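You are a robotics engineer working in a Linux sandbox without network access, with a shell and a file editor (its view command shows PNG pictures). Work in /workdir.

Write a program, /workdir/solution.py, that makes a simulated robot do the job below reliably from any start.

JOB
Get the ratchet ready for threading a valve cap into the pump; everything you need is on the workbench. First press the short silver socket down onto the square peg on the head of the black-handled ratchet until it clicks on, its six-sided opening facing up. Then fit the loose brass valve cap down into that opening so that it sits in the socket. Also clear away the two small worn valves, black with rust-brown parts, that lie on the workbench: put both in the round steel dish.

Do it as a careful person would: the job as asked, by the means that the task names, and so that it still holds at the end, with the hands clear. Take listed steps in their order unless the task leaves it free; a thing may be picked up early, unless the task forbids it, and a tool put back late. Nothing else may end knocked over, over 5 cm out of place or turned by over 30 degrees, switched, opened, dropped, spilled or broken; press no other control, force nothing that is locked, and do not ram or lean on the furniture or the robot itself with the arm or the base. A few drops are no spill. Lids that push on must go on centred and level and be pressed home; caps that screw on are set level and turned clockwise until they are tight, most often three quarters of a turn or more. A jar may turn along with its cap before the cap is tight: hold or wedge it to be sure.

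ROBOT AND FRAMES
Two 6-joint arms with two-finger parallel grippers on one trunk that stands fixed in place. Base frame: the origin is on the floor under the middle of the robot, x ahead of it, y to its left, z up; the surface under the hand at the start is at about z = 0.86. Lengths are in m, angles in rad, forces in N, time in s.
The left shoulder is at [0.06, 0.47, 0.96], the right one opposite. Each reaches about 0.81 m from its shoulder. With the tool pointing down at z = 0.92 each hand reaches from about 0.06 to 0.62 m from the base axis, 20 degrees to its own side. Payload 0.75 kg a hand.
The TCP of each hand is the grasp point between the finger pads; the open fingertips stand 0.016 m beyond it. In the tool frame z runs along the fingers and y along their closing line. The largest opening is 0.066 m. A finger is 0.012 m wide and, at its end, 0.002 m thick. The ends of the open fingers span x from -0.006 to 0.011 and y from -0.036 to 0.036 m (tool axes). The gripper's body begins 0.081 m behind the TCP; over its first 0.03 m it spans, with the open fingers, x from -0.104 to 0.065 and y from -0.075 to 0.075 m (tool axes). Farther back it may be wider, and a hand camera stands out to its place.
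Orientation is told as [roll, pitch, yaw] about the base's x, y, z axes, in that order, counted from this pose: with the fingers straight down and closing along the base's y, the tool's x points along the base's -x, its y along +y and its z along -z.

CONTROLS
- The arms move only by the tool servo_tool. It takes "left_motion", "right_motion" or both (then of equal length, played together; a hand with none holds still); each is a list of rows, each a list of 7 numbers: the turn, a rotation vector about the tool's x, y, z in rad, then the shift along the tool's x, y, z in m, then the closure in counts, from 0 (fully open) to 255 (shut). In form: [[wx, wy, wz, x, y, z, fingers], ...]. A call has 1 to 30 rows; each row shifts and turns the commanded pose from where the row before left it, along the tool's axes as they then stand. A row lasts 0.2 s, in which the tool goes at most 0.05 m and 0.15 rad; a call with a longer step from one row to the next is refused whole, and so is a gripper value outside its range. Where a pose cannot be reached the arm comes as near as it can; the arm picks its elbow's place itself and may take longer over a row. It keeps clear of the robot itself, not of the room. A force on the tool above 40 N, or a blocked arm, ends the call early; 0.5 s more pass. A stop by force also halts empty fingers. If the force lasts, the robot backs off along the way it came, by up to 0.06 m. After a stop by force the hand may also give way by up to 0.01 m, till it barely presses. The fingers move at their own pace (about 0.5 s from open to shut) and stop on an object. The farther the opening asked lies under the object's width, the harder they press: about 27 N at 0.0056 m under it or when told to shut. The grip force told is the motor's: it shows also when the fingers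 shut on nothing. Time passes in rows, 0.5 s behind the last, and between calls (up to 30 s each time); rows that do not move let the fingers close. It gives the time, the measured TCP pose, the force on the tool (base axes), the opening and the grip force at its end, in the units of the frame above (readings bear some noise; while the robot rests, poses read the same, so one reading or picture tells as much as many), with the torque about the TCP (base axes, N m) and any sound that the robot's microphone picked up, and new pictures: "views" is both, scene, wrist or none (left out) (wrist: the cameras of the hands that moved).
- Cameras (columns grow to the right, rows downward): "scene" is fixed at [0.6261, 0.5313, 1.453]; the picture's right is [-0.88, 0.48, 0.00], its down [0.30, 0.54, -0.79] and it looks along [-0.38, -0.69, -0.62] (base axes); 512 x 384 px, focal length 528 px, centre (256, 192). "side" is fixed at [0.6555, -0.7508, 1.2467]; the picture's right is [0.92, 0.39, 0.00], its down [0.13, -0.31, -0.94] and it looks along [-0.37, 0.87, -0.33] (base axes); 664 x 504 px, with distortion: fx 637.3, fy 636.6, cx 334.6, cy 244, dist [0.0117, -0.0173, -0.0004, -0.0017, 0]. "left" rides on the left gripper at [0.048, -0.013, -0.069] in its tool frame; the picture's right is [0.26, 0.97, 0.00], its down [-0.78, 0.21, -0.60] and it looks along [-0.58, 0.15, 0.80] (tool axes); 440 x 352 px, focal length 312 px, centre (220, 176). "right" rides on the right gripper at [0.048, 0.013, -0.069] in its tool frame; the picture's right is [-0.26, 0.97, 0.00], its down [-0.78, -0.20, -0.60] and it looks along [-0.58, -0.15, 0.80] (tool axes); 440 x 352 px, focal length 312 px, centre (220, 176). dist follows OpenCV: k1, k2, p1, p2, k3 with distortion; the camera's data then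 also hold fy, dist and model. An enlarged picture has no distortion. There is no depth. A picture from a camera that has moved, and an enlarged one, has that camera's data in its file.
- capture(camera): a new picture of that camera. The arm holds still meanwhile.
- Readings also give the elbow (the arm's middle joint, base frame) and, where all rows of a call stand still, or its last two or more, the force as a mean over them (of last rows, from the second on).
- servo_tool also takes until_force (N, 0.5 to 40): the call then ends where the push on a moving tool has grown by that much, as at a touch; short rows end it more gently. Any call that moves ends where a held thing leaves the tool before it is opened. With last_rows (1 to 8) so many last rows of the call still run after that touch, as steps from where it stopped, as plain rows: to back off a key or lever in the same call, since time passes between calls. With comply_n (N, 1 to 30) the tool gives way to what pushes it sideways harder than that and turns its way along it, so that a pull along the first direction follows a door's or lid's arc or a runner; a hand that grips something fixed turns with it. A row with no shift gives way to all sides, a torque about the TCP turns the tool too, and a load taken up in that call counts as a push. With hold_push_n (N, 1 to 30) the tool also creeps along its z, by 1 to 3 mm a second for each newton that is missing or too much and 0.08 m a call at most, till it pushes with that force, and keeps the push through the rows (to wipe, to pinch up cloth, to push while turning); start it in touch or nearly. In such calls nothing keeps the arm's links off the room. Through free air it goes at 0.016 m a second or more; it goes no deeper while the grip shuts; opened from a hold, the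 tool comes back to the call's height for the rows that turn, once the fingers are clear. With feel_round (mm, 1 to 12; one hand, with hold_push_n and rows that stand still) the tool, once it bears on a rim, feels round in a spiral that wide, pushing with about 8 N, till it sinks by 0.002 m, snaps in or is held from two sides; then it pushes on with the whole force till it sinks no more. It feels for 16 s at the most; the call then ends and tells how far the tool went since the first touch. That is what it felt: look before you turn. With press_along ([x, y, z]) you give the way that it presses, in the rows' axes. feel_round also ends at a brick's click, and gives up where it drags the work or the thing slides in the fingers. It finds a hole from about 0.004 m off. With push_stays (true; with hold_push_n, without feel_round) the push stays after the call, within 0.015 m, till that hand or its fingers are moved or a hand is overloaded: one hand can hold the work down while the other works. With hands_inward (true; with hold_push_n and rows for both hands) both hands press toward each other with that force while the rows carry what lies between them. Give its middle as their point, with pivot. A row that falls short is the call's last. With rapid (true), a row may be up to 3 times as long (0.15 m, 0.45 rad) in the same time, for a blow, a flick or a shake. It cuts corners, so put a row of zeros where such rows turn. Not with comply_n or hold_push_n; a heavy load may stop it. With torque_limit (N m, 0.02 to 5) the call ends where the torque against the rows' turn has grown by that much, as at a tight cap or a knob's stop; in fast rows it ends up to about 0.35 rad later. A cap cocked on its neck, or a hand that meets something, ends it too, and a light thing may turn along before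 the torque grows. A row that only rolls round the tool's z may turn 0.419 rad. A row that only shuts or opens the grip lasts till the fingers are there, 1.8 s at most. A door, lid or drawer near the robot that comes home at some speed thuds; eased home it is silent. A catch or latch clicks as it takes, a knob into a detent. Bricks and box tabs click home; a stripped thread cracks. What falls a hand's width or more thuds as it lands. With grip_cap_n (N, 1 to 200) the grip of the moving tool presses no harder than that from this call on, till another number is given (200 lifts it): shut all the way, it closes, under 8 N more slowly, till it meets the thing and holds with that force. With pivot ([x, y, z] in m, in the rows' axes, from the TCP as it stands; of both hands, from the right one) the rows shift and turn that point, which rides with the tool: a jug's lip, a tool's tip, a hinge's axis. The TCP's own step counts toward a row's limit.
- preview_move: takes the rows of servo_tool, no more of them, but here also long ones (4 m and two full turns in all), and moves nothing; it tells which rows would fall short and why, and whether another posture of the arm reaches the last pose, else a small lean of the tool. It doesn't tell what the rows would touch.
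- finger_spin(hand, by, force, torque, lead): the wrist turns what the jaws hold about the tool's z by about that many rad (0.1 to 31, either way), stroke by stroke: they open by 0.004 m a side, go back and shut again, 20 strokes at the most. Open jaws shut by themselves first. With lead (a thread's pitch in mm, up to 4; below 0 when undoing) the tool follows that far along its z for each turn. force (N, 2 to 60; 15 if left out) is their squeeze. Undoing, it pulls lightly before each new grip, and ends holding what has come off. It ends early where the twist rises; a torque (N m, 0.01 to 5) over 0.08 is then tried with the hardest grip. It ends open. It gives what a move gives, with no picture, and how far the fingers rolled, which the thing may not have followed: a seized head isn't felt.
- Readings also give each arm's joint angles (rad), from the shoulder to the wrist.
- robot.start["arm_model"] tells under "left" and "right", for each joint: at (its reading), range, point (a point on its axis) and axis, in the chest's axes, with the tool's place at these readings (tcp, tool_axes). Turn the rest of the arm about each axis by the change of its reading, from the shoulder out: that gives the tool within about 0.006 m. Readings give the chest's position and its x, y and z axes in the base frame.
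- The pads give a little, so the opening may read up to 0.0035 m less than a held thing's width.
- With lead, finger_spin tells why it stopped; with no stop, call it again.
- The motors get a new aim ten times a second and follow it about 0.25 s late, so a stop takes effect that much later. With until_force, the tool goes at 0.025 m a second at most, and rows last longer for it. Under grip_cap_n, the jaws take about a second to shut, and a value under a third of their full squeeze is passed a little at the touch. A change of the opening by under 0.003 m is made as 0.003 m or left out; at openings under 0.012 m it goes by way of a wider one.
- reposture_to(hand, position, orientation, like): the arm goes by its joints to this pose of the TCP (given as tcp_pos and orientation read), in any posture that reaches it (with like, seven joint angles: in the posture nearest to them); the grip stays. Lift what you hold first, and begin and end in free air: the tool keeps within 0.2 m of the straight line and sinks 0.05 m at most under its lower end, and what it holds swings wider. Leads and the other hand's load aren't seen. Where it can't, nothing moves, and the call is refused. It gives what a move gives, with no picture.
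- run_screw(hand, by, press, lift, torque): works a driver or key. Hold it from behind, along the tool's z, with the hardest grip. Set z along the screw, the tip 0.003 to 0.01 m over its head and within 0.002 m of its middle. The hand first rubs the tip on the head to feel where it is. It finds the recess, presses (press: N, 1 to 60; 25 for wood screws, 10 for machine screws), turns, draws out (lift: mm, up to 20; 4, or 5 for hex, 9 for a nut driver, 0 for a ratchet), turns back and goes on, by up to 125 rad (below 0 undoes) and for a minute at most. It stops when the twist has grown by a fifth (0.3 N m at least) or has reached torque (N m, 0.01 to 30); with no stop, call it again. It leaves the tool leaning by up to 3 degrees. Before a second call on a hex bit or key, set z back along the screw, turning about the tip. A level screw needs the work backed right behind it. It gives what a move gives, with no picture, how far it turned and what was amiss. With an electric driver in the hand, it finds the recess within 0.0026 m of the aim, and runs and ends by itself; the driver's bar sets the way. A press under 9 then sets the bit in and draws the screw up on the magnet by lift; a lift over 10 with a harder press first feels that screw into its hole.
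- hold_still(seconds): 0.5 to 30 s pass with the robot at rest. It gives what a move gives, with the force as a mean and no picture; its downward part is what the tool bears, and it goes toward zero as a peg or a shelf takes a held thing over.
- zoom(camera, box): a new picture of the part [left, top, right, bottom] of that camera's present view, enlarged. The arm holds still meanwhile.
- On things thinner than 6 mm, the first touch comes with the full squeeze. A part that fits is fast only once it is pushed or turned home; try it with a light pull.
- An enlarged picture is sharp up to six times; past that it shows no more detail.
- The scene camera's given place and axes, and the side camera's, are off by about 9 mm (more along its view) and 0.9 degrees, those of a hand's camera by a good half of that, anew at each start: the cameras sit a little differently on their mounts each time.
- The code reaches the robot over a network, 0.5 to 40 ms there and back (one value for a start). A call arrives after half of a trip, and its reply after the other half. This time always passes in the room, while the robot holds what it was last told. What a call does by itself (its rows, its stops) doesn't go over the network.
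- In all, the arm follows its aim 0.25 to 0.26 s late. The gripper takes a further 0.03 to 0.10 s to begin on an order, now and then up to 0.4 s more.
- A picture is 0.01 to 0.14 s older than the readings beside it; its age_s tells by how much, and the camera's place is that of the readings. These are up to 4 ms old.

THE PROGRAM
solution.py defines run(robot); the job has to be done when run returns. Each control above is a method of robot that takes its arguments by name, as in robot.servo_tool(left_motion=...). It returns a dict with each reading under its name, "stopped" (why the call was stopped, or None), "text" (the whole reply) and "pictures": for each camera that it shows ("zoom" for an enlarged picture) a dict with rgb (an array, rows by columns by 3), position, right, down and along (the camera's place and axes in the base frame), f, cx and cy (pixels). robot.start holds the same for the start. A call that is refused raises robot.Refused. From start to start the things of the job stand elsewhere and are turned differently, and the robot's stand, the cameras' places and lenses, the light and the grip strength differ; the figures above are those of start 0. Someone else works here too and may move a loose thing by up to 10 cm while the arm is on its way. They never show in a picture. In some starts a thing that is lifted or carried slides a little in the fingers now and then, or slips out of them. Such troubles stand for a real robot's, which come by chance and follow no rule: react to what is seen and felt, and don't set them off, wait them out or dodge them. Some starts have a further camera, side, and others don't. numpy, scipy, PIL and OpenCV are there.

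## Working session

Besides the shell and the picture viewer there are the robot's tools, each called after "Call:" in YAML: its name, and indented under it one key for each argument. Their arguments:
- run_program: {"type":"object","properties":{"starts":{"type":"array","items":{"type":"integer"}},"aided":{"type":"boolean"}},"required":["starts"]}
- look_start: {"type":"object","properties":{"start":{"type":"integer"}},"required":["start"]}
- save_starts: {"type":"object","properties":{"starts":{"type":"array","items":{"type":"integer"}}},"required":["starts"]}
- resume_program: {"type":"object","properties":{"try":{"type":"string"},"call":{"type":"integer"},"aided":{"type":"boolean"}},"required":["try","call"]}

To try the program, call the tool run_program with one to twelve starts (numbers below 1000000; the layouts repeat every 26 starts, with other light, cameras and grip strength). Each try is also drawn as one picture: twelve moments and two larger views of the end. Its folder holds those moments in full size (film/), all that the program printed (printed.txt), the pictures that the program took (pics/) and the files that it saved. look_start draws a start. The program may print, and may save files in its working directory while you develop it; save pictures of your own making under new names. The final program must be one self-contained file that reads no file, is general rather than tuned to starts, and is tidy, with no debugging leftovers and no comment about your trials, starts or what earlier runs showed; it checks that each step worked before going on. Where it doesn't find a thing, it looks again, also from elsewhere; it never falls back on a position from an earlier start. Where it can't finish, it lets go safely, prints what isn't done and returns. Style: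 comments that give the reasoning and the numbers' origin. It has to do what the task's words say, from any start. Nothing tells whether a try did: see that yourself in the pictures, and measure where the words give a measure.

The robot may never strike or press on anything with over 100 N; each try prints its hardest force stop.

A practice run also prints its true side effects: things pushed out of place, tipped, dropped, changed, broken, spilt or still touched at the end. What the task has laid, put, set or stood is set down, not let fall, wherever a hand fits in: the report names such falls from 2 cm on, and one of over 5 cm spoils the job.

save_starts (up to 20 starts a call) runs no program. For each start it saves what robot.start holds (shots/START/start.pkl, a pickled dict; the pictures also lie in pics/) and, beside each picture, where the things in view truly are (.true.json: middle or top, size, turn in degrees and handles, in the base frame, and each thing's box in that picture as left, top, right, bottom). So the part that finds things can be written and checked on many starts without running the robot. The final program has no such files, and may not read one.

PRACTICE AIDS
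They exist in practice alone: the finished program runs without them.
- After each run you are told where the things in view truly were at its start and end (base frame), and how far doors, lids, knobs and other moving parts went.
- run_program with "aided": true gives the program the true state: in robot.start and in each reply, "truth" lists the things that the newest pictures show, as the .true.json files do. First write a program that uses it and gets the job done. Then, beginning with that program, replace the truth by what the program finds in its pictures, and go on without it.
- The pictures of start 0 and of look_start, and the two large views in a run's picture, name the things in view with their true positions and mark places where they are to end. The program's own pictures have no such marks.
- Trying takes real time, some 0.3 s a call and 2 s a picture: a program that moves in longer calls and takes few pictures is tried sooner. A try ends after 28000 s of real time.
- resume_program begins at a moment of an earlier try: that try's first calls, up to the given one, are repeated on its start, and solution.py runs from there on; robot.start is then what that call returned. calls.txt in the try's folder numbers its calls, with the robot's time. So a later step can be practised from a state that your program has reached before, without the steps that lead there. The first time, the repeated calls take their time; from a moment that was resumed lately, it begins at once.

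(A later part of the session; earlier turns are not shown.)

View /workdir/m.png

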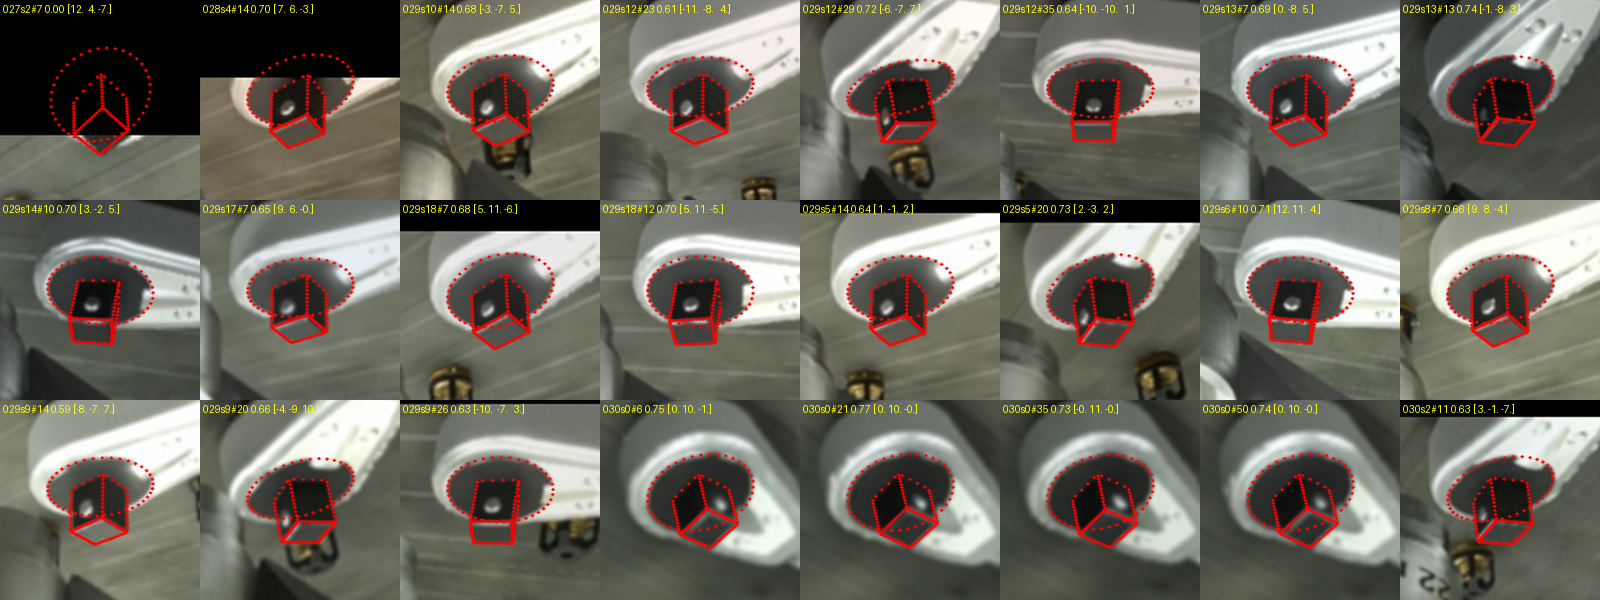

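```bash
cd /workdir && wc -l p0_head* p1_arm* p2_plan* p3_fit* p4_see* p5_bench* p6_job* d2_dev* && cat dev.sh && cat p0_head.py p1_arm.py
```

```text
   62 p0_head.py
  220 p1_arm.py
  217 p2_plan.py
  191 p3_fit.py
  336 p4_see.py
  158 p5_bench.py
  341 p6_job.py
   50 d2_dev.py
 1575 total
#!/bin/bash
cat p0_head.py p1_arm.py p2_plan.py p3_fit.py p4_see.py p5_bench.py p6_job.py d2_dev.py > solution.py
python3 -m pyflakes solution.py 2>/dev/null || python3 -m py_compile solution.py
"""Press the socket onto the ratchet, seat the valve cap in it, put the two worn valves in the dish.

Lengths are in m and angles in rad; places are in the base frame unless a name says otherwise.
"""
from dataclasses import dataclass, field, replace
from functools import cached_property, lru_cache, partial

import cv2
import numpy as np

BENCH = 0.86                    # height of the bench top, from the job sheet
UP = np.array([0.0, 0.0, 1.0])
FINGERS_DOWN = np.diag([-1.0, 1.0, -1.0])   # the tool's axes at orientation [0, 0, 0]
FULL_OPENING = 0.066
FINGERTIP = 0.016               # the fingertips' place along the tool's z


class Setback(Exception):
    """A step did not come off; the job looks again and goes on from what it sees."""


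def turn(vector):
    """The rotation matrix of a rotation vector."""
    return cv2.Rodrigues(np.asarray(vector, float))[0]


def turn_vector(matrix):
    """The rotation vector of a rotation matrix."""
    sine = np.array([matrix[2, 1] - matrix[1, 2], matrix[0, 2] - matrix[2, 0], matrix[1, 0] - matrix[0, 1]]) / 2
    size, cosine = np.linalg.norm(sine), (np.trace(matrix) - 1) / 2
    if cosine < -0.99:          # near a half turn the sine no longer gives the axis
        return cv2.Rodrigues(matrix)[0].ravel()
    return sine * np.arctan2(size, cosine) / max(size, 1e-12)


def hand_axes(yaw, lean):
    """Tool axes with the camera looking toward yaw and the fingers leaning that way from the vertical."""
    return turn([0, 0, yaw]) @ turn([0, -lean, 0]) @ FINGERS_DOWN


def heading(yaw):
    return np.stack([np.cos(yaw), np.sin(yaw), np.zeros_like(yaw)], -1)


def bearing(vector):
    return np.arctan2(vector[1], vector[0])


def nearest(angle, reference, period):
    """Of the angles that equal this one up to the period, the one nearest to the reference."""
    return reference + (angle - reference + period / 2) % period - period / 2


def angle_between(a, b):
    return float(np.arccos(np.clip(a @ b, -1, 1)))


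def span(a, b):
    """The distance between two places, seen from above."""
    return float(np.hypot(a[0] - b[0], a[1] - b[1]))


# ---------------------------------------------------------------- arms

class Arm:
    """One arm, moved so that its soft joints end where they are wanted.

    Each joint stops short of its command, by an amount that depends on the way it last moved (friction) and on
    its load. The commands therefore carry an offset for each joint; the offsets are learned as the arm works.
    """

    JOINTS = [0, 1, 3, 4, 5, 6]                         # the third of the seven readings is a fixed joint
    SIDE = np.array([1, 1, 1, 1, -1, 1.0])              # the way each joint makes a fine approach
    RUN_UP = np.array([5, 10, 12, 8, 22, 8]) * 1e-3     # a little more than each joint's slack
    WRIST_TO_TCP = 0.2

    def __init__(self, robot, name):
        self.robot, self.name = robot, name
        self.mirror = -1 if name == "left" else 1       # the sense of the first and last joint
        model = robot.start["arm_model"][name]
        chest, axes = np.array(robot.start["chest position"]), np.array(robot.start["chest axes"])
        self.home = np.array(model["at"])[self.JOINTS]
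        self.ranges = np.array(model["range"])[self.JOINTS]
        self.pivots = np.array(model["point"])[self.JOINTS] @ axes + chest
        self.hinges = np.array(model["axis"])[self.JOINTS] @ axes
        self.hinges /= np.linalg.norm(self.hinges, axis=1)[:, None]
        self.home_tcp = np.array(model["tcp"]) @ axes + chest
        self.home_axes = turn(turn_vector((np.array(model["tool_axes"]) @ axes).T))
        self.shoulder = self.pivots[1]
        self.lag = np.array([3, 9, 8, 4, -7, 2]) * 1e-3  # command less reading after a move toward SIDE
        self.closure = 0.0
        self.clicked = False                            # set when the microphone hears something snap home
        self.read(robot.start)
        self.command = self.tcp, self.axes
        self.restart_path()

    def listen(self, reply):
        self.clicked |= "snap" in reply["text"]
        return reply

    def read(self, reply):
        self.listen(reply)
        self.force = np.array(reply[self.name + "_contact_force"])
        self.tcp = np.array(reply[self.name + "_tcp_pos"])
        roll, pitch, yaw = reply[self.name + "_orientation"]
        self.axes = turn([0, 0, yaw]) @ turn([0, pitch, 0]) @ turn([roll, 0, 0]) @ FINGERS_DOWN
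        self.opening = reply[self.name + "_opening"]
        self.q = self.inverse(self.tcp, self.axes, np.array(reply[self.name + "_joint angles"])[self.JOINTS])

    def forward(self, q):
        """The TCP, the tool's axes and the Jacobian at these joint angles."""
        rotation, shift, hinges, pivots = np.eye(3), np.zeros(3), [], []
        for hinge, pivot, angle in zip(self.hinges, self.pivots, q - self.home):
            hinges.append(rotation @ hinge)
            pivots.append(rotation @ pivot + shift)
            rotation = rotation @ turn(hinge * angle)
            shift = pivots[-1] - rotation @ pivot
        tcp, hinges = rotation @ self.home_tcp + shift, np.array(hinges)
        return tcp, rotation @ self.home_axes, np.vstack([np.cross(hinges, tcp - np.array(pivots)).T, hinges.T])

    def inverse(self, tcp, axes, q):
        """The joint angles for a pose, by damped Newton steps from q."""
        for _ in range(30):
            at, turned, jacobian = self.forward(q)
            error = np.r_[tcp - at, turn_vector(axes @ turned.T)]
            if np.abs(error).max() < 1e-6:
                break
            step = np.linalg.solve(jacobian.T @ jacobian + 1e-6 * np.eye(6), jacobian.T @ error)
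            q = q + step * min(1, 0.3 / np.abs(step).max())
            q[2] = max(q[2], 0.3)       # the elbow is straight at 0.2; past that it would flip
        return q

    def stretch(self, tcp, axes):
        """How far the wrist is from the shoulder at this pose; upper arm and forearm make 0.606 together."""
        return np.linalg.norm(tcp - self.WRIST_TO_TCP * axes[:, 2] - self.shoulder)

    def posture(self, tcp, axes):
        """The elbow-up joint angles for a pose, or None if it is near a joint's end or a straight wrist."""
        if not 0.22 < self.stretch(tcp, axes) < 0.6:
            return None
        out = bearing(tcp - self.WRIST_TO_TCP * axes[:, 2] - self.shoulder)
        roll = out - nearest(bearing(axes[:, 1]) - np.pi / 2, out, 2 * np.pi)
        q = self.inverse(tcp, axes, np.array([self.mirror * out, 0.3, 1.1, 0, 1.0, self.mirror * roll]))
        inside = np.all(q > self.ranges[:, 0] + 0.08) and np.all(q < self.ranges[:, 1] - 0.08)
        reached = np.linalg.norm(self.forward(q)[0] - tcp) < 1e-4
        return q if inside and reached and q[4] > 0.25 and abs(q[3]) < 1.6 else None

    def back_lag(self, q):
        """The offsets after a move against SIDE: friction reverses, and at the shoulder it grows with the reach."""
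        tcp, axes, _ = self.forward(q)
        reach = span(tcp - self.WRIST_TO_TCP * axes[:, 2], self.shoulder)
        return self.lag - self.SIDE * np.array([7, 8 + 70 * reach, 15, 7, 14, 7]) * 1e-3

    def restart_path(self):
        """Let the next path begin where the arm is, without whatever push it has on."""
        self.wanted = self.q
        ends = self.lag, self.back_lag(self.q)
        self.offset = np.clip(self.commanded_joints() - self.q, np.minimum(*ends), np.maximum(*ends))

    def commanded_joints(self):
        return self.inverse(*self.command, self.q)

    def play(self, aims):
        """Command these joint angles one after the other, as rows within the limits of a row and of a call."""
        rows, poses = [], []
        tcp, axes = self.command
        for aim in aims:
            to_tcp, to_axes, _ = self.forward(aim)
            shift, spin = to_tcp - tcp, turn_vector(axes.T @ to_axes)
            parts = 1 + int(max(np.linalg.norm(shift) / 0.048, np.linalg.norm(spin) / 0.145))
            for _ in range(parts):
                rows.append([*(spin / parts).tolist(), *(axes.T @ shift / parts).tolist(), self.closure])
                tcp, axes = tcp + shift / parts, axes @ turn(spin / parts)
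                poses.append((tcp, axes))
        for first in range(0, len(rows), 30):
            self.send(rows[first:first + 30])
            self.command = poses[first:first + 30][-1]

    def send(self, rows):
        try:
            reply = self.robot.servo_tool(**{self.name + "_motion": rows})
        except self.robot.Refused as refusal:
            raise Setback(f"a move was refused ({refusal})") from refusal
        self.read(reply)
        if reply["stopped"]:
            self.command = self.tcp, self.axes          # a stop makes the measured pose the commanded one
            self.restart_path()
            raise Setback(reply["stopped"])

    def aims_along(self, postures):
        """The commands that take the joints through these postures; a joint that reverses takes up its slack first."""
        aims = []
        for q in postures:
            way = (q - self.wanted) * self.SIDE
            offset = np.where(way > 0.0007, self.lag, np.where(way < -0.0007, self.back_lag(q), self.offset))
            if np.abs(offset - self.offset).max() > 0.004:
                aims.append(self.wanted + offset)
            self.wanted, self.offset = q, offset
            aims.append(q + offset)
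        return aims

    def postures_along(self, poses):
        postures = [self.wanted]
        for tcp, axes in poses:
            postures.append(self.inverse(tcp, axes, postures[-1]))
        return postures[1:]

    def follow(self, poses):
        """Go through these closely spaced poses, to a millimetre or two."""
        self.play(self.aims_along(self.postures_along(poses)))

    def shift(self, vector, step=0.02):
        """Go straight by this vector from where the tool is, at one step a row."""
        self.restart_path()
        parts = int(np.ceil(np.linalg.norm(vector) / step))
        self.follow([(self.tcp + np.array(vector) * (k + 1) / parts, self.axes) for k in range(parts)])

    def travel(self, tcp, axes, height, step=0.035):
        """Go up to the height, across, and down to the pose.

        The way across is straight; the tool turns on it as it would with all joints moving evenly, which keeps
        the wrist off its ends.
        """
        if self.tcp[2] < height - 0.004:
            self.shift((height - self.tcp[2]) * UP, min(step, 0.02))
        over = np.r_[tcp[:2], max(height, tcp[2])]
        goal = self.posture(tcp, axes)
        if goal is None:
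            raise Setback("a pose is out of reach")
        self.restart_path()
        start, goal = self.q, self.inverse(over, axes, goal)
        parts = 1 + int(max(np.linalg.norm(over - self.tcp) / step, np.abs(goal - start).max() / 0.12))
        postures = []
        for part in np.arange(1, parts + 1) / parts:
            q = start + part * (goal - start)
            postures.append(self.inverse(self.tcp + part * (over - self.tcp), self.forward(q)[1], q))
        self.play(self.aims_along(postures))
        if over[2] > tcp[2] + 0.002:
            self.shift(tcp - self.tcp)

    def place(self, tcp, axes, tolerance=0.001, tries=3):
        """Settle on a nearby pose: every joint comes up to it from its SIDE, where its lag is repeatable."""
        for _ in range(tries):
            q = self.inverse(tcp, axes, self.q)
            self.restart_path()
            back = self.aims_along([q - self.SIDE * self.RUN_UP])[-1]
            self.play([back, back, q + self.lag - self.SIDE * self.RUN_UP / 2, q + self.lag])
            self.lag += 0.7 * (self.commanded_joints() - self.q - self.lag)
            if np.linalg.norm((self.tcp - tcp) * [1, 1, 0.5]) < tolerance:
                break
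        self.restart_path()

    def lower(self, tcp, axes, beyond):
        """Go straight down to the pose and up to so far beyond it, until what is underneath holds the tool back."""
        self.restart_path()
        for height in np.arange(self.tcp[2] - tcp[2] - 0.004, -beyond - 0.004, -0.004):
            height = max(height, -beyond)
            self.follow([(tcp + (height + step) * UP, axes) for step in (0.002, 0)])
            if self.tcp[2] - tcp[2] > height + 0.003:
                break

    def press(self, most):
        """Push straight down, a few newtons more each time, until something snaps home or the force is reached.

        Each joint is commanded on by the torque that a downward force puts on it, so the push has no sideways part.
        """
        for _ in range(9):
            if self.clicked or self.force[2] > most:
                break
            self.play([self.commanded_joints() - 0.015 * self.forward(self.q)[2][2]])
            log('    press', mm(self.tcp), self.force, self.clicked)  #D

    def ease(self):
        """Take off whatever push the arm has on."""
        self.restart_path()
        self.follow([(self.tcp, self.axes)])

    def fingers(self, opening):
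        self.closure = float(np.clip(255 * (1 - opening / FULL_OPENING), 0, 255))
        self.send([[0, 0, 0, 0, 0, 0, self.closure]])
```

```bash
cd /workdir && cat p2_plan.py p3_fit.py
```

```text
# ---------------------------------------------------------------- things and room for the hand

@dataclass
class Kind:
    profile: list       # radius and height of the corners of its outline from the side, from the foot up
    width: float        # between the fingers
    grip: float         # how far from its foot the middle of the fingers' hold belongs
    period: float       # the turn about its axis after which it looks the same
    lying_tilt: float   # of its axis from the vertical when it rests on its side
    glint: float        # how high over the bench its brightest part is

    @property
    def height(self):
        return self.profile[-1][1]


# Sizes as measured in the hand cameras' pictures. The cap is held by its hexagon alone, which stays above the socket.
KINDS = {
    "socket": Kind([(0.012, 0), (0.015, 0.012), (0.015, 0.032)], 0.029, 0.020, np.pi / 3, np.pi / 2, 0.027),
    "cap": Kind([(0.0063, 0), (0.0099, 0.007), (0.012, 0.016), (0.012, 0.025)], 0.022, 0.0235, np.pi / 3, 1.36, 0.015),
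    "valve": Kind([(0.0077, 0), (0.0077, 0.0145), (0.0048, 0.018)], 0.014, 0.012, np.pi / 2, np.pi / 2, 0.008),
}
DISH_RADIUS, DISH_HEIGHT, DISH_FLOOR = 0.075, 0.042, 0.014
PEG_TOP, PEG_LENGTH = 0.0325, 0.0105    # the peg's top is measured from the bench
RATCHET_LENGTH = 0.225                  # from the peg to the end of the handle
SOCKET_DEPTH = 0.0175                   # of its six-sided opening
SEAT = PEG_TOP - PEG_LENGTH             # the height of the socket's foot when it is on
APPROACH, RELEASE = 0.024, 0.016        # how much wider than a part the fingers open to come round it and to leave it
HOLD = np.array([0.0, 0.0, 0.010])      # the middle of the fingers' hold, in the tool frame


@dataclass(eq=False)
class Thing:
    """A thing's pose. Its z runs from its foot to its top; its x points to a corner, or along the ratchet's handle."""
    kind: str
    foot: np.ndarray        # the middle of its lower end; of ratchet and peg, the bench under the peg
    axes: np.ndarray = field(default_factory=lambda: np.eye(3))
    score: float = 0.0      # how well the picture agrees with it, from 0 to 1

    @property
    def axis(self):
        return self.axes[:, 2]

    @property
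    def yaw(self):
        return bearing(self.axes[:, 0])

    @property
    def tilt(self):
        return angle_between(self.axis, UP)

    @property
    def middle(self):
        return self.at(KINDS[self.kind].height / 2) if self.kind in KINDS else self.foot

    def at(self, height):
        return self.foot + height * self.axis

    def moved(self, rotation, shift):
        return replace(self, foot=rotation @ self.foot + shift, axes=rotation @ self.axes)

    def seen_from(self, tcp, axes):
        """The thing in the frame of a tool at this pose."""
        return self.moved(axes.T, -axes.T @ tcp)

    def turned(self, rotation):
        return replace(self, axes=rotation @ self.axes)

    def hull(self):
        ring = heading(np.arange(12) * np.pi / 6)
        return np.vstack([radius * ring + z * UP for radius, z in KINDS[self.kind].profile]) @ self.axes.T + self.foot

    def resting(self, place):
        """The thing as it is turned, with its middle over the place and its lowest point at that height."""
        return self.moved(np.eye(3), place - np.r_[self.middle[:2], self.hull()[:, 2].min()])

    def hold(self):
        """Where to take it. Upside down it is taken by the end that is up; the fingertips stay off the bench."""
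        point = self.at(KINDS[self.kind].grip if self.tilt < 2.3 else KINDS[self.kind].height / 3)
        return np.r_[point[:2], max(point[2], self.hull()[:, 2].min() + 0.011)]

    def extent(self, points):
        """How far each point is from the thing as seen from above, and the height of the thing's top."""
        if self.kind == "dish":
            rim = np.hypot(*(points - self.foot)[:, :2].T) - DISH_RADIUS
            return np.maximum(rim, -rim - 0.012), BENCH + DISH_HEIGHT
        if self.kind == "ratchet":
            spine, radius, top = RATCHET_LENGTH * heading(self.yaw), 0.016, BENCH + PEG_TOP
        else:
            kind = KINDS[self.kind]
            spine, radius, top = kind.height * self.axis, max(kind.profile)[0], self.hull()[:, 2].max()
        flat, spine = (points - self.foot)[:, :2], spine[:2]
        along = np.clip(flat @ spine / (spine @ spine + 1e-12), 0, 1)
        return np.hypot(*(flat - along[:, None] * spine).T) - radius, top


def likeliest(things):
    return max(things, key=lambda thing: thing.score, default=None)


def lattice(xs, ys, zs):
    """Points about a centimetre apart through a box."""
    ticks = [np.linspace(low, high, 2 + int((high - low) / 0.014)) for low, high in (xs, ys, zs)]
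    return np.stack(np.meshgrid(*ticks), -1).reshape(-1, 3)


# The job sheet gives the body's outline; the pictures show it to be a cross of the fingers' rail and two mounts.
HAND_BODY = np.vstack([lattice((-0.03, 0.03), (-0.075, 0.075), (-0.115, -0.081)),
                       lattice((-0.104, -0.03), (-0.037, 0.037), (-0.125, -0.081)),
                       lattice((0.03, 0.065), (-0.035, 0.035), (-0.115, -0.065))])


def finger_point(opening, side, back, edge, outer=False):
    """A point in the tool frame, so far back from a fingertip, on the finger's edge toward (1) or off (-1) the camera.

    A finger is a wedge; its slopes were measured in the pictures.
    """
    thickness = 0.0017 + 0.34 * back if outer else 0.0
    return np.array([edge * (0.005 + back * (0.2 if edge > 0 else 0.35)),
                     side * (opening / 2 + 0.0967 * back + thickness), FINGERTIP - back])


@lru_cache
def finger_points(opening, side, length):
    return np.array([finger_point(opening, side, back, edge, outer)
                     for back in np.linspace(0, length, 8) for edge in (-1, 1) for outer in (False, True)])


def hand_points(opening):
    """Points that outline the hand, in the tool frame."""
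    return np.vstack([HAND_BODY, finger_points(opening, -1, 0.07), finger_points(opening, 1, 0.07)])


def washer_front(y):
    """The x up to which there is room: the washer stands at the back of the bench, its wheel ahead on the right."""
    return np.where(y < 0.03, 0.505, 0.555)


def crowding(tcp, axes, opening, others):
    """The cost of the hand's coming close to other things, the bench or the washer at this pose."""
    points = hand_points(opening) @ axes.T + tcp
    gaps = [points[:len(HAND_BODY), 2].min() - BENCH]
    for thing in others:
        aside, top = thing.extent(points)
        gaps.append(np.maximum(aside, points[:, 2] - top).min())
    # Where the hand has a thing to fetch, there is room at least to a little behind that thing.
    hold = tcp + axes @ HOLD
    washer = (points[:, 0] - np.maximum(washer_front(points[:, 1]), hold[0] + 0.025)).max()
    # A gap of 15 mm covers the errors of the looks and of the arm; a narrower one costs ever more.
    return sum((max(0.0, 0.015 - gap) / 0.006) ** 2 for gap in gaps) + (max(0.0, washer) / 0.008) ** 2


@dataclass
class Way:
    """A pose for a hand, and how awkward it is."""
    hand: "Hand"
    tcp: np.ndarray
    axes: np.ndarray
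    cost: float
    goal: Thing = None      # where that brings what the hand holds


def way_at(hand, tcp, axes, opening, others):
    """The pose with its cost, or None if it or the approach from above is out of reach."""
    twist = nearest(bearing(axes[:, 1]) - np.pi / 2 - bearing(tcp - hand.shoulder), 0, 2 * np.pi)
    stretch = hand.stretch(np.r_[tcp[:2], max(tcp[2], BENCH + 0.08)], axes)
    q = hand.posture(tcp, axes) if abs(twist) < 2.6 and stretch < 0.592 else None
    if q is None:
        return None
    # Best are a slight lean, a hand in line with its arm, and an elbow and a wrist that are not nearly straight.
    strains = [(lean_of(axes) - 0.26) / 0.5, twist, max(0.0, stretch - 0.55) / 0.03, max(0.0, 0.45 - q[4]) / 0.15]
    return Way(hand, tcp, axes, np.square(strains).sum() + crowding(tcp, axes, opening, others))


def cheapest(ways):
    return min(filter(None, ways), key=lambda way: way.cost, default=None)


def lean_of(axes):
    """The lean of hand_axes that these tool axes have."""
    return np.arctan2(-axes[2, 0], -axes[2, 2])


YAWS = np.radians(np.arange(-180, 180, 15))
LEANS = np.radians([-39, -34, -28, -20, -10, 5, 15, 22, 30, 38, 43, 48])    # beyond these the gripper's body meets the bench


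def ways_to(hands, place, yaws, leans, opening, others, spot=HOLD):
    """The ways in which these hands can bring a spot of the tool frame to a place, the best first."""
    poses = [hand_axes(yaw, lean) for yaw in yaws for lean in leans]
    ways = [way_at(hand, place - axes @ spot, axes, opening, others) for hand in hands for axes in poses]
    return sorted(filter(None, ways), key=lambda way: way.cost)


def carrying(held, goal):
    """The TCP and axes at which a thing, given in the tool frame, has the pose of the goal."""
    axes = goal.axes @ held.axes.T
    return goal.foot - axes @ held.foot, axes


def delivery(hand, held, goals, others):
    """The best way to bring a held thing to one of the goals, each given with its own cost, or None."""
    best = None
    for cost, goal in sorted(goals, key=lambda entry: entry[0]):
        if best and cost >= best.cost:
            break
        way = way_at(hand, *carrying(held, goal), KINDS[held.kind].width + RELEASE, others)
        best = cheapest([best, way and replace(way, cost=way.cost + cost, goal=goal)])
    return best


def unrest(part):
    """The cost of letting go of a part turned like this: it should come to rest upright, and without much of a fall."""
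    rests = [(0.0, 0), (KINDS[part.kind].lying_tilt, 10), (np.pi, 25)]
    return min(cost + ((part.tilt - tilt) / 0.1) ** 2 for tilt, cost in rests)


# ---------------------------------------------------------------- fitting outlines to pictures

class View:
    """A picture with its camera's place; blocked marks the pixels that show something in the way."""

    def __init__(self, picture, rotation, shift):
        """The rotation and shift take the camera from where the picture says it is to where it is taken to be."""
        self.eye = rotation @ picture["position"] + shift
        self.axes = np.array([picture["right"], picture["down"], picture["along"]]) @ rotation.T
        self.focal = picture["f"]
        self.centre = np.array([picture["cx"], picture["cy"]]) - 0.5    # as an index into the array
        self.rgb = cv2.GaussianBlur(picture["rgb"].astype(np.float32), (0, 0), 0.8)
        self.blocked = np.zeros(self.rgb.shape[:2], np.uint8)

    def depth(self, points):
        return (points - self.eye) @ self.axes[2]

    def pixels(self, points):
        seen = (points - self.eye) @ self.axes.T
        return self.centre + self.focal * seen[..., :2] / np.maximum(seen[..., 2:], 1e-3)

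    def shows(self, pixels, margin=2):
        height, width = self.blocked.shape
        column, row = np.moveaxis(np.round(pixels).astype(int), -1, 0)
        inside = (column >= margin) & (column < width - margin) & (row >= margin) & (row < height - margin)
        return inside & (self.blocked[row.clip(0, height - 1), column.clip(0, width - 1)] == 0)

    def block(self, points):
        """Mark what lies behind the convex body with these corners."""
        hull = cv2.convexHull(np.round(self.pixels(points)).clip(-9999, 9999).astype(np.int32))
        cv2.fillConvexPoly(self.blocked, hull, 1)

    @cached_property
    def edge_map(self):
        """For each pixel cos and sin of twice its edge's direction, fading out where the edge is faint.

        Contrast is taken as a ratio, so that exposure does not matter, and its sign is dropped, since shiny metal
        may be lighter or darker than what is behind it.
        """
        level = np.log(self.rgb + 10)
        across, down = cv2.Sobel(level, -1, 1, 0, scale=1 / 8), cv2.Sobel(level, -1, 0, 1, scale=1 / 8)
        xx, yy, xy = (across ** 2).mean(2), (down ** 2).mean(2), (across * down).mean(2)
        doubled = np.dstack([xx - yy, 2 * xy]) / (xx + yy + FAINT_EDGE ** 2)[..., None]
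        return cv2.GaussianBlur(doubled * (self.blocked == 0)[..., None], (0, 0), 1.5)

    def edges_near(self, pixels, normals, reach):
        """For each pixel the offset along its normal to the likeliest edge, and that edge's strength from 0 to 1."""
        steps = np.arange(-reach - 1.5, reach + 1.6, 0.5)
        line = pixels[:, None] + steps[:, None] * normals[:, None]
        along = (normals[:, ::-1] * [1, -1])[:, None]
        profile = sum(sample(self.rgb, line + side * along) for side in (-1, 0, 1)) / 3
        slope = np.sqrt(((profile[:, 2:] - profile[:, :-2]) ** 2).mean(2))
        before, here, after = slope[:, :-2], slope[:, 1:-1], slope[:, 2:]
        contrast = here / (profile[:, 2:-2].mean(2) + 10)
        strength = contrast / (contrast + FAINT_EDGE) * ((here >= before) & (here > after))
        offset = steps[2:-2] + 0.25 * (after - before) / np.maximum(2 * here - before - after, 1e-6)
        best = np.arange(len(pixels)), np.argmax(strength * np.exp(-(steps[2:-2] / reach) ** 2), axis=1)
        return offset[best].clip(-reach - 1, reach + 1), strength[best]


FAINT_EDGE = 0.04       # relative change in brightness per pixel; the mat's stripes and the grain stay under it


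def sample(image, pixels):
    pixels = pixels.astype(np.float32)
    return cv2.remap(image, pixels[..., 0], pixels[..., 1], cv2.INTER_LINEAR, borderMode=cv2.BORDER_REPLICATE)


class Shape:
    """The edges of a thing in its own frame: z along its axis, x toward a corner, the origin at its foot."""

    SPACING = 0.0015

    def __init__(self, in_view=0.8):
        self.in_view = in_view      # the part of its outline that has to be in view for a full score
        self.rows = []      # point, tangent, outward directions of the two faces that meet there, 1 if smoothly
        self.cores = []     # radius, lower and upper z of the cylinders that hide edges behind them

    def line(self, start, end, face, other_face, smooth=False, spacing=SPACING):
        start, end = np.asarray(start, float), np.asarray(end, float)
        length = np.linalg.norm(end - start)
        count = max(1, round(length / spacing))
        for part in (np.arange(count) + 0.5) / count:
            self.rows.append(np.r_[start + part * (end - start), (end - start) / length, face, other_face, smooth])
        return self

    @staticmethod
    def corners(radius, z, sides):
        """The corners of a polygon, or of a circle if sides is 0; a square has its faces toward x and y."""
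        count = sides or 40
        angles = (np.arange(count + 1) + (0.5 if sides == 4 else 0)) * 2 * np.pi / count
        return np.c_[radius * np.cos(angles), radius * np.sin(angles), np.full(count + 1, z)]

    def marking(self, radius, z, sides=0, face=UP, spacing=SPACING):
        """A rim or opening in an end face, seen whenever that face is."""
        ring = self.corners(radius, z, sides)
        for start, end in zip(ring, ring[1:]):
            self.line(start, end, face, face, spacing=spacing)
        return self

    def body(self, radius, low, high, sides=0, lower_rim=False):
        """A prism or a cylinder."""
        lower, upper = self.corners(radius, low, sides), self.corners(radius, high, sides)
        faces = np.cross(lower[1:] - lower[:-1], UP)
        for k, face in enumerate(faces):
            self.line(lower[k], upper[k], face, faces[k - 1], smooth=not sides)
            if lower_rim:
                self.line(lower[k], lower[k + 1], face, -UP)
        self.cores.append((0.96 * radius * np.cos(np.pi / len(faces)), low + 0.0002, high - 0.0002))
        return self

    @cached_property
    def table(self):
        return np.array(self.rows)

    def outline(self, view, axes, foot):
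        """The edge points that face the camera at this pose, their pixels and their normals in the picture."""
        eye = axes.T @ (view.eye - foot)
        sight = eye - self.table[:, :3]
        first, second = (sight * self.table[:, 6:9]).sum(1) > 0, (sight * self.table[:, 9:12]).sum(1) > 0
        rows = self.table[np.where(self.table[:, 12] > 0, first != second, first | second)]
        sight = eye - rows[:, :3]
        clear = np.ones(len(rows), bool)
        for radius, low, high in self.cores:
            # The stretch of the line of sight between the core's two heights, and its nearest point to the axis.
            ends = np.sort((np.array([low, high]) - rows[:, 2:3]) / (sight[:, 2:] + 1e-12), axis=1).clip(0, 1)
            nearest_part = -(rows[:, :2] * sight[:, :2]).sum(1) / ((sight[:, :2] ** 2).sum(1) + 1e-12)
            passing = rows[:, :2] + nearest_part.clip(*ends.T)[:, None] * sight[:, :2]
            clear &= (ends[:, 0] == ends[:, 1]) | (np.hypot(*passing.T) > radius)
        points = rows[clear, :3] @ axes.T + foot
        pixels = view.pixels(points)
        along = view.pixels(points + 1e-4 * rows[clear, 3:6] @ axes.T) - pixels
        return points, pixels, along[:, ::-1] * [1, -1] / (np.linalg.norm(along, axis=1)[:, None] + 1e-12)


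def refine(view, shape, fit, expected, slack, reaches=(5, 4, 3, 2, 2, 1.5)):
    """Draw a pose onto the nearest edges, by reweighted least squares.

    The pose is tied to the expected one: slack gives how far it may be off, along and then about the base's axes.
    """
    axes, foot = fit.axes, fit.foot
    for step, reach in enumerate((*reaches, 2)):
        points, pixels, normals = shape.outline(view, axes, foot)
        shown = view.shows(pixels)
        if shown.sum() <= 0.4 * shape.in_view * len(shown):
            return replace(fit, score=0.0)
        points, pixels, normals = points[shown], pixels[shown], normals[shown]
        offset, strength = view.edges_near(pixels, normals, reach)
        if step == len(reaches):
            # Some of the outline may be hidden at no cost; beyond that, what is not seen counts against it.
            score = (strength * np.exp(-offset ** 2 / 2)).sum() / max(len(offset), shape.in_view * len(shown))
            return Thing(fit.kind, foot, axes, float(score))
        across = np.c_[normals, -((pixels - view.centre) * normals).sum(1) / view.focal] @ view.axes
        across *= (view.focal / view.depth(points))[:, None]
        jacobian = np.c_[across, np.cross(points - foot, across)]
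        # Neighbouring points err together, so all of them count as much as 40 points good to a pixel.
        weight = strength ** 2 / (1 + (2 * offset / reach) ** 2) ** 2 * 40 / len(offset)
        drift = np.r_[foot - expected.foot, turn_vector(axes @ expected.axes.T)]
        tie = 1 / np.square(slack)
        change = np.linalg.solve(jacobian.T @ (weight[:, None] * jacobian) + np.diag(tie),
                                 jacobian.T @ (weight * offset) - tie * drift)
        foot, axes = foot + change[:3], turn(change[3:]) @ axes


def search(view, shape, guesses, radius, slack, plane=UP):
    """The best fit of a shape within the radius of any of the guessed poses.

    Each guess's outline is slid across the picture, as if the thing moved in the plane with the given normal; the
    best few places are then refined.
    """
    tops = []
    for guess in guesses:
        points, pixels, normals = shape.outline(view, guess.axes, guess.foot)
        middle = points.mean(0)
        if view.depth(middle) < 0.04:
            continue
        reach = 2 * int(radius * view.focal / view.depth(middle) / 2 + 1)
        slides = np.stack(np.meshgrid(*[np.arange(-reach, reach + 1, 2)] * 2), -1).reshape(-1, 2)
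        doubled = np.c_[normals[:, 0] ** 2 - normals[:, 1] ** 2, 2 * normals[:, 0] * normals[:, 1]]
        places = (pixels[:, None] + slides).astype(np.float32)
        found = cv2.remap(view.edge_map, places[..., 0], places[..., 1], cv2.INTER_NEAREST)
        agreement = np.einsum("psk,pk->s", found, doubled.astype(np.float32)) / len(points)
        ray = np.r_[(view.pixels(middle) + slides[agreement.argmax()] - view.centre) / view.focal, 1] @ view.axes
        moved = view.eye + ray * ((middle - view.eye) @ plane) / (ray @ plane) - middle
        if np.linalg.norm(moved) < 3 * radius:
            tops.append(replace(guess, foot=guess.foot + moved, score=agreement.max()))
    tops.sort(key=lambda top: -top.score)
    fits = [refine(view, shape, top, top, slack) for top in tops[:6]]
    return likeliest(fits) or replace(guesses[0], score=0.0)
```

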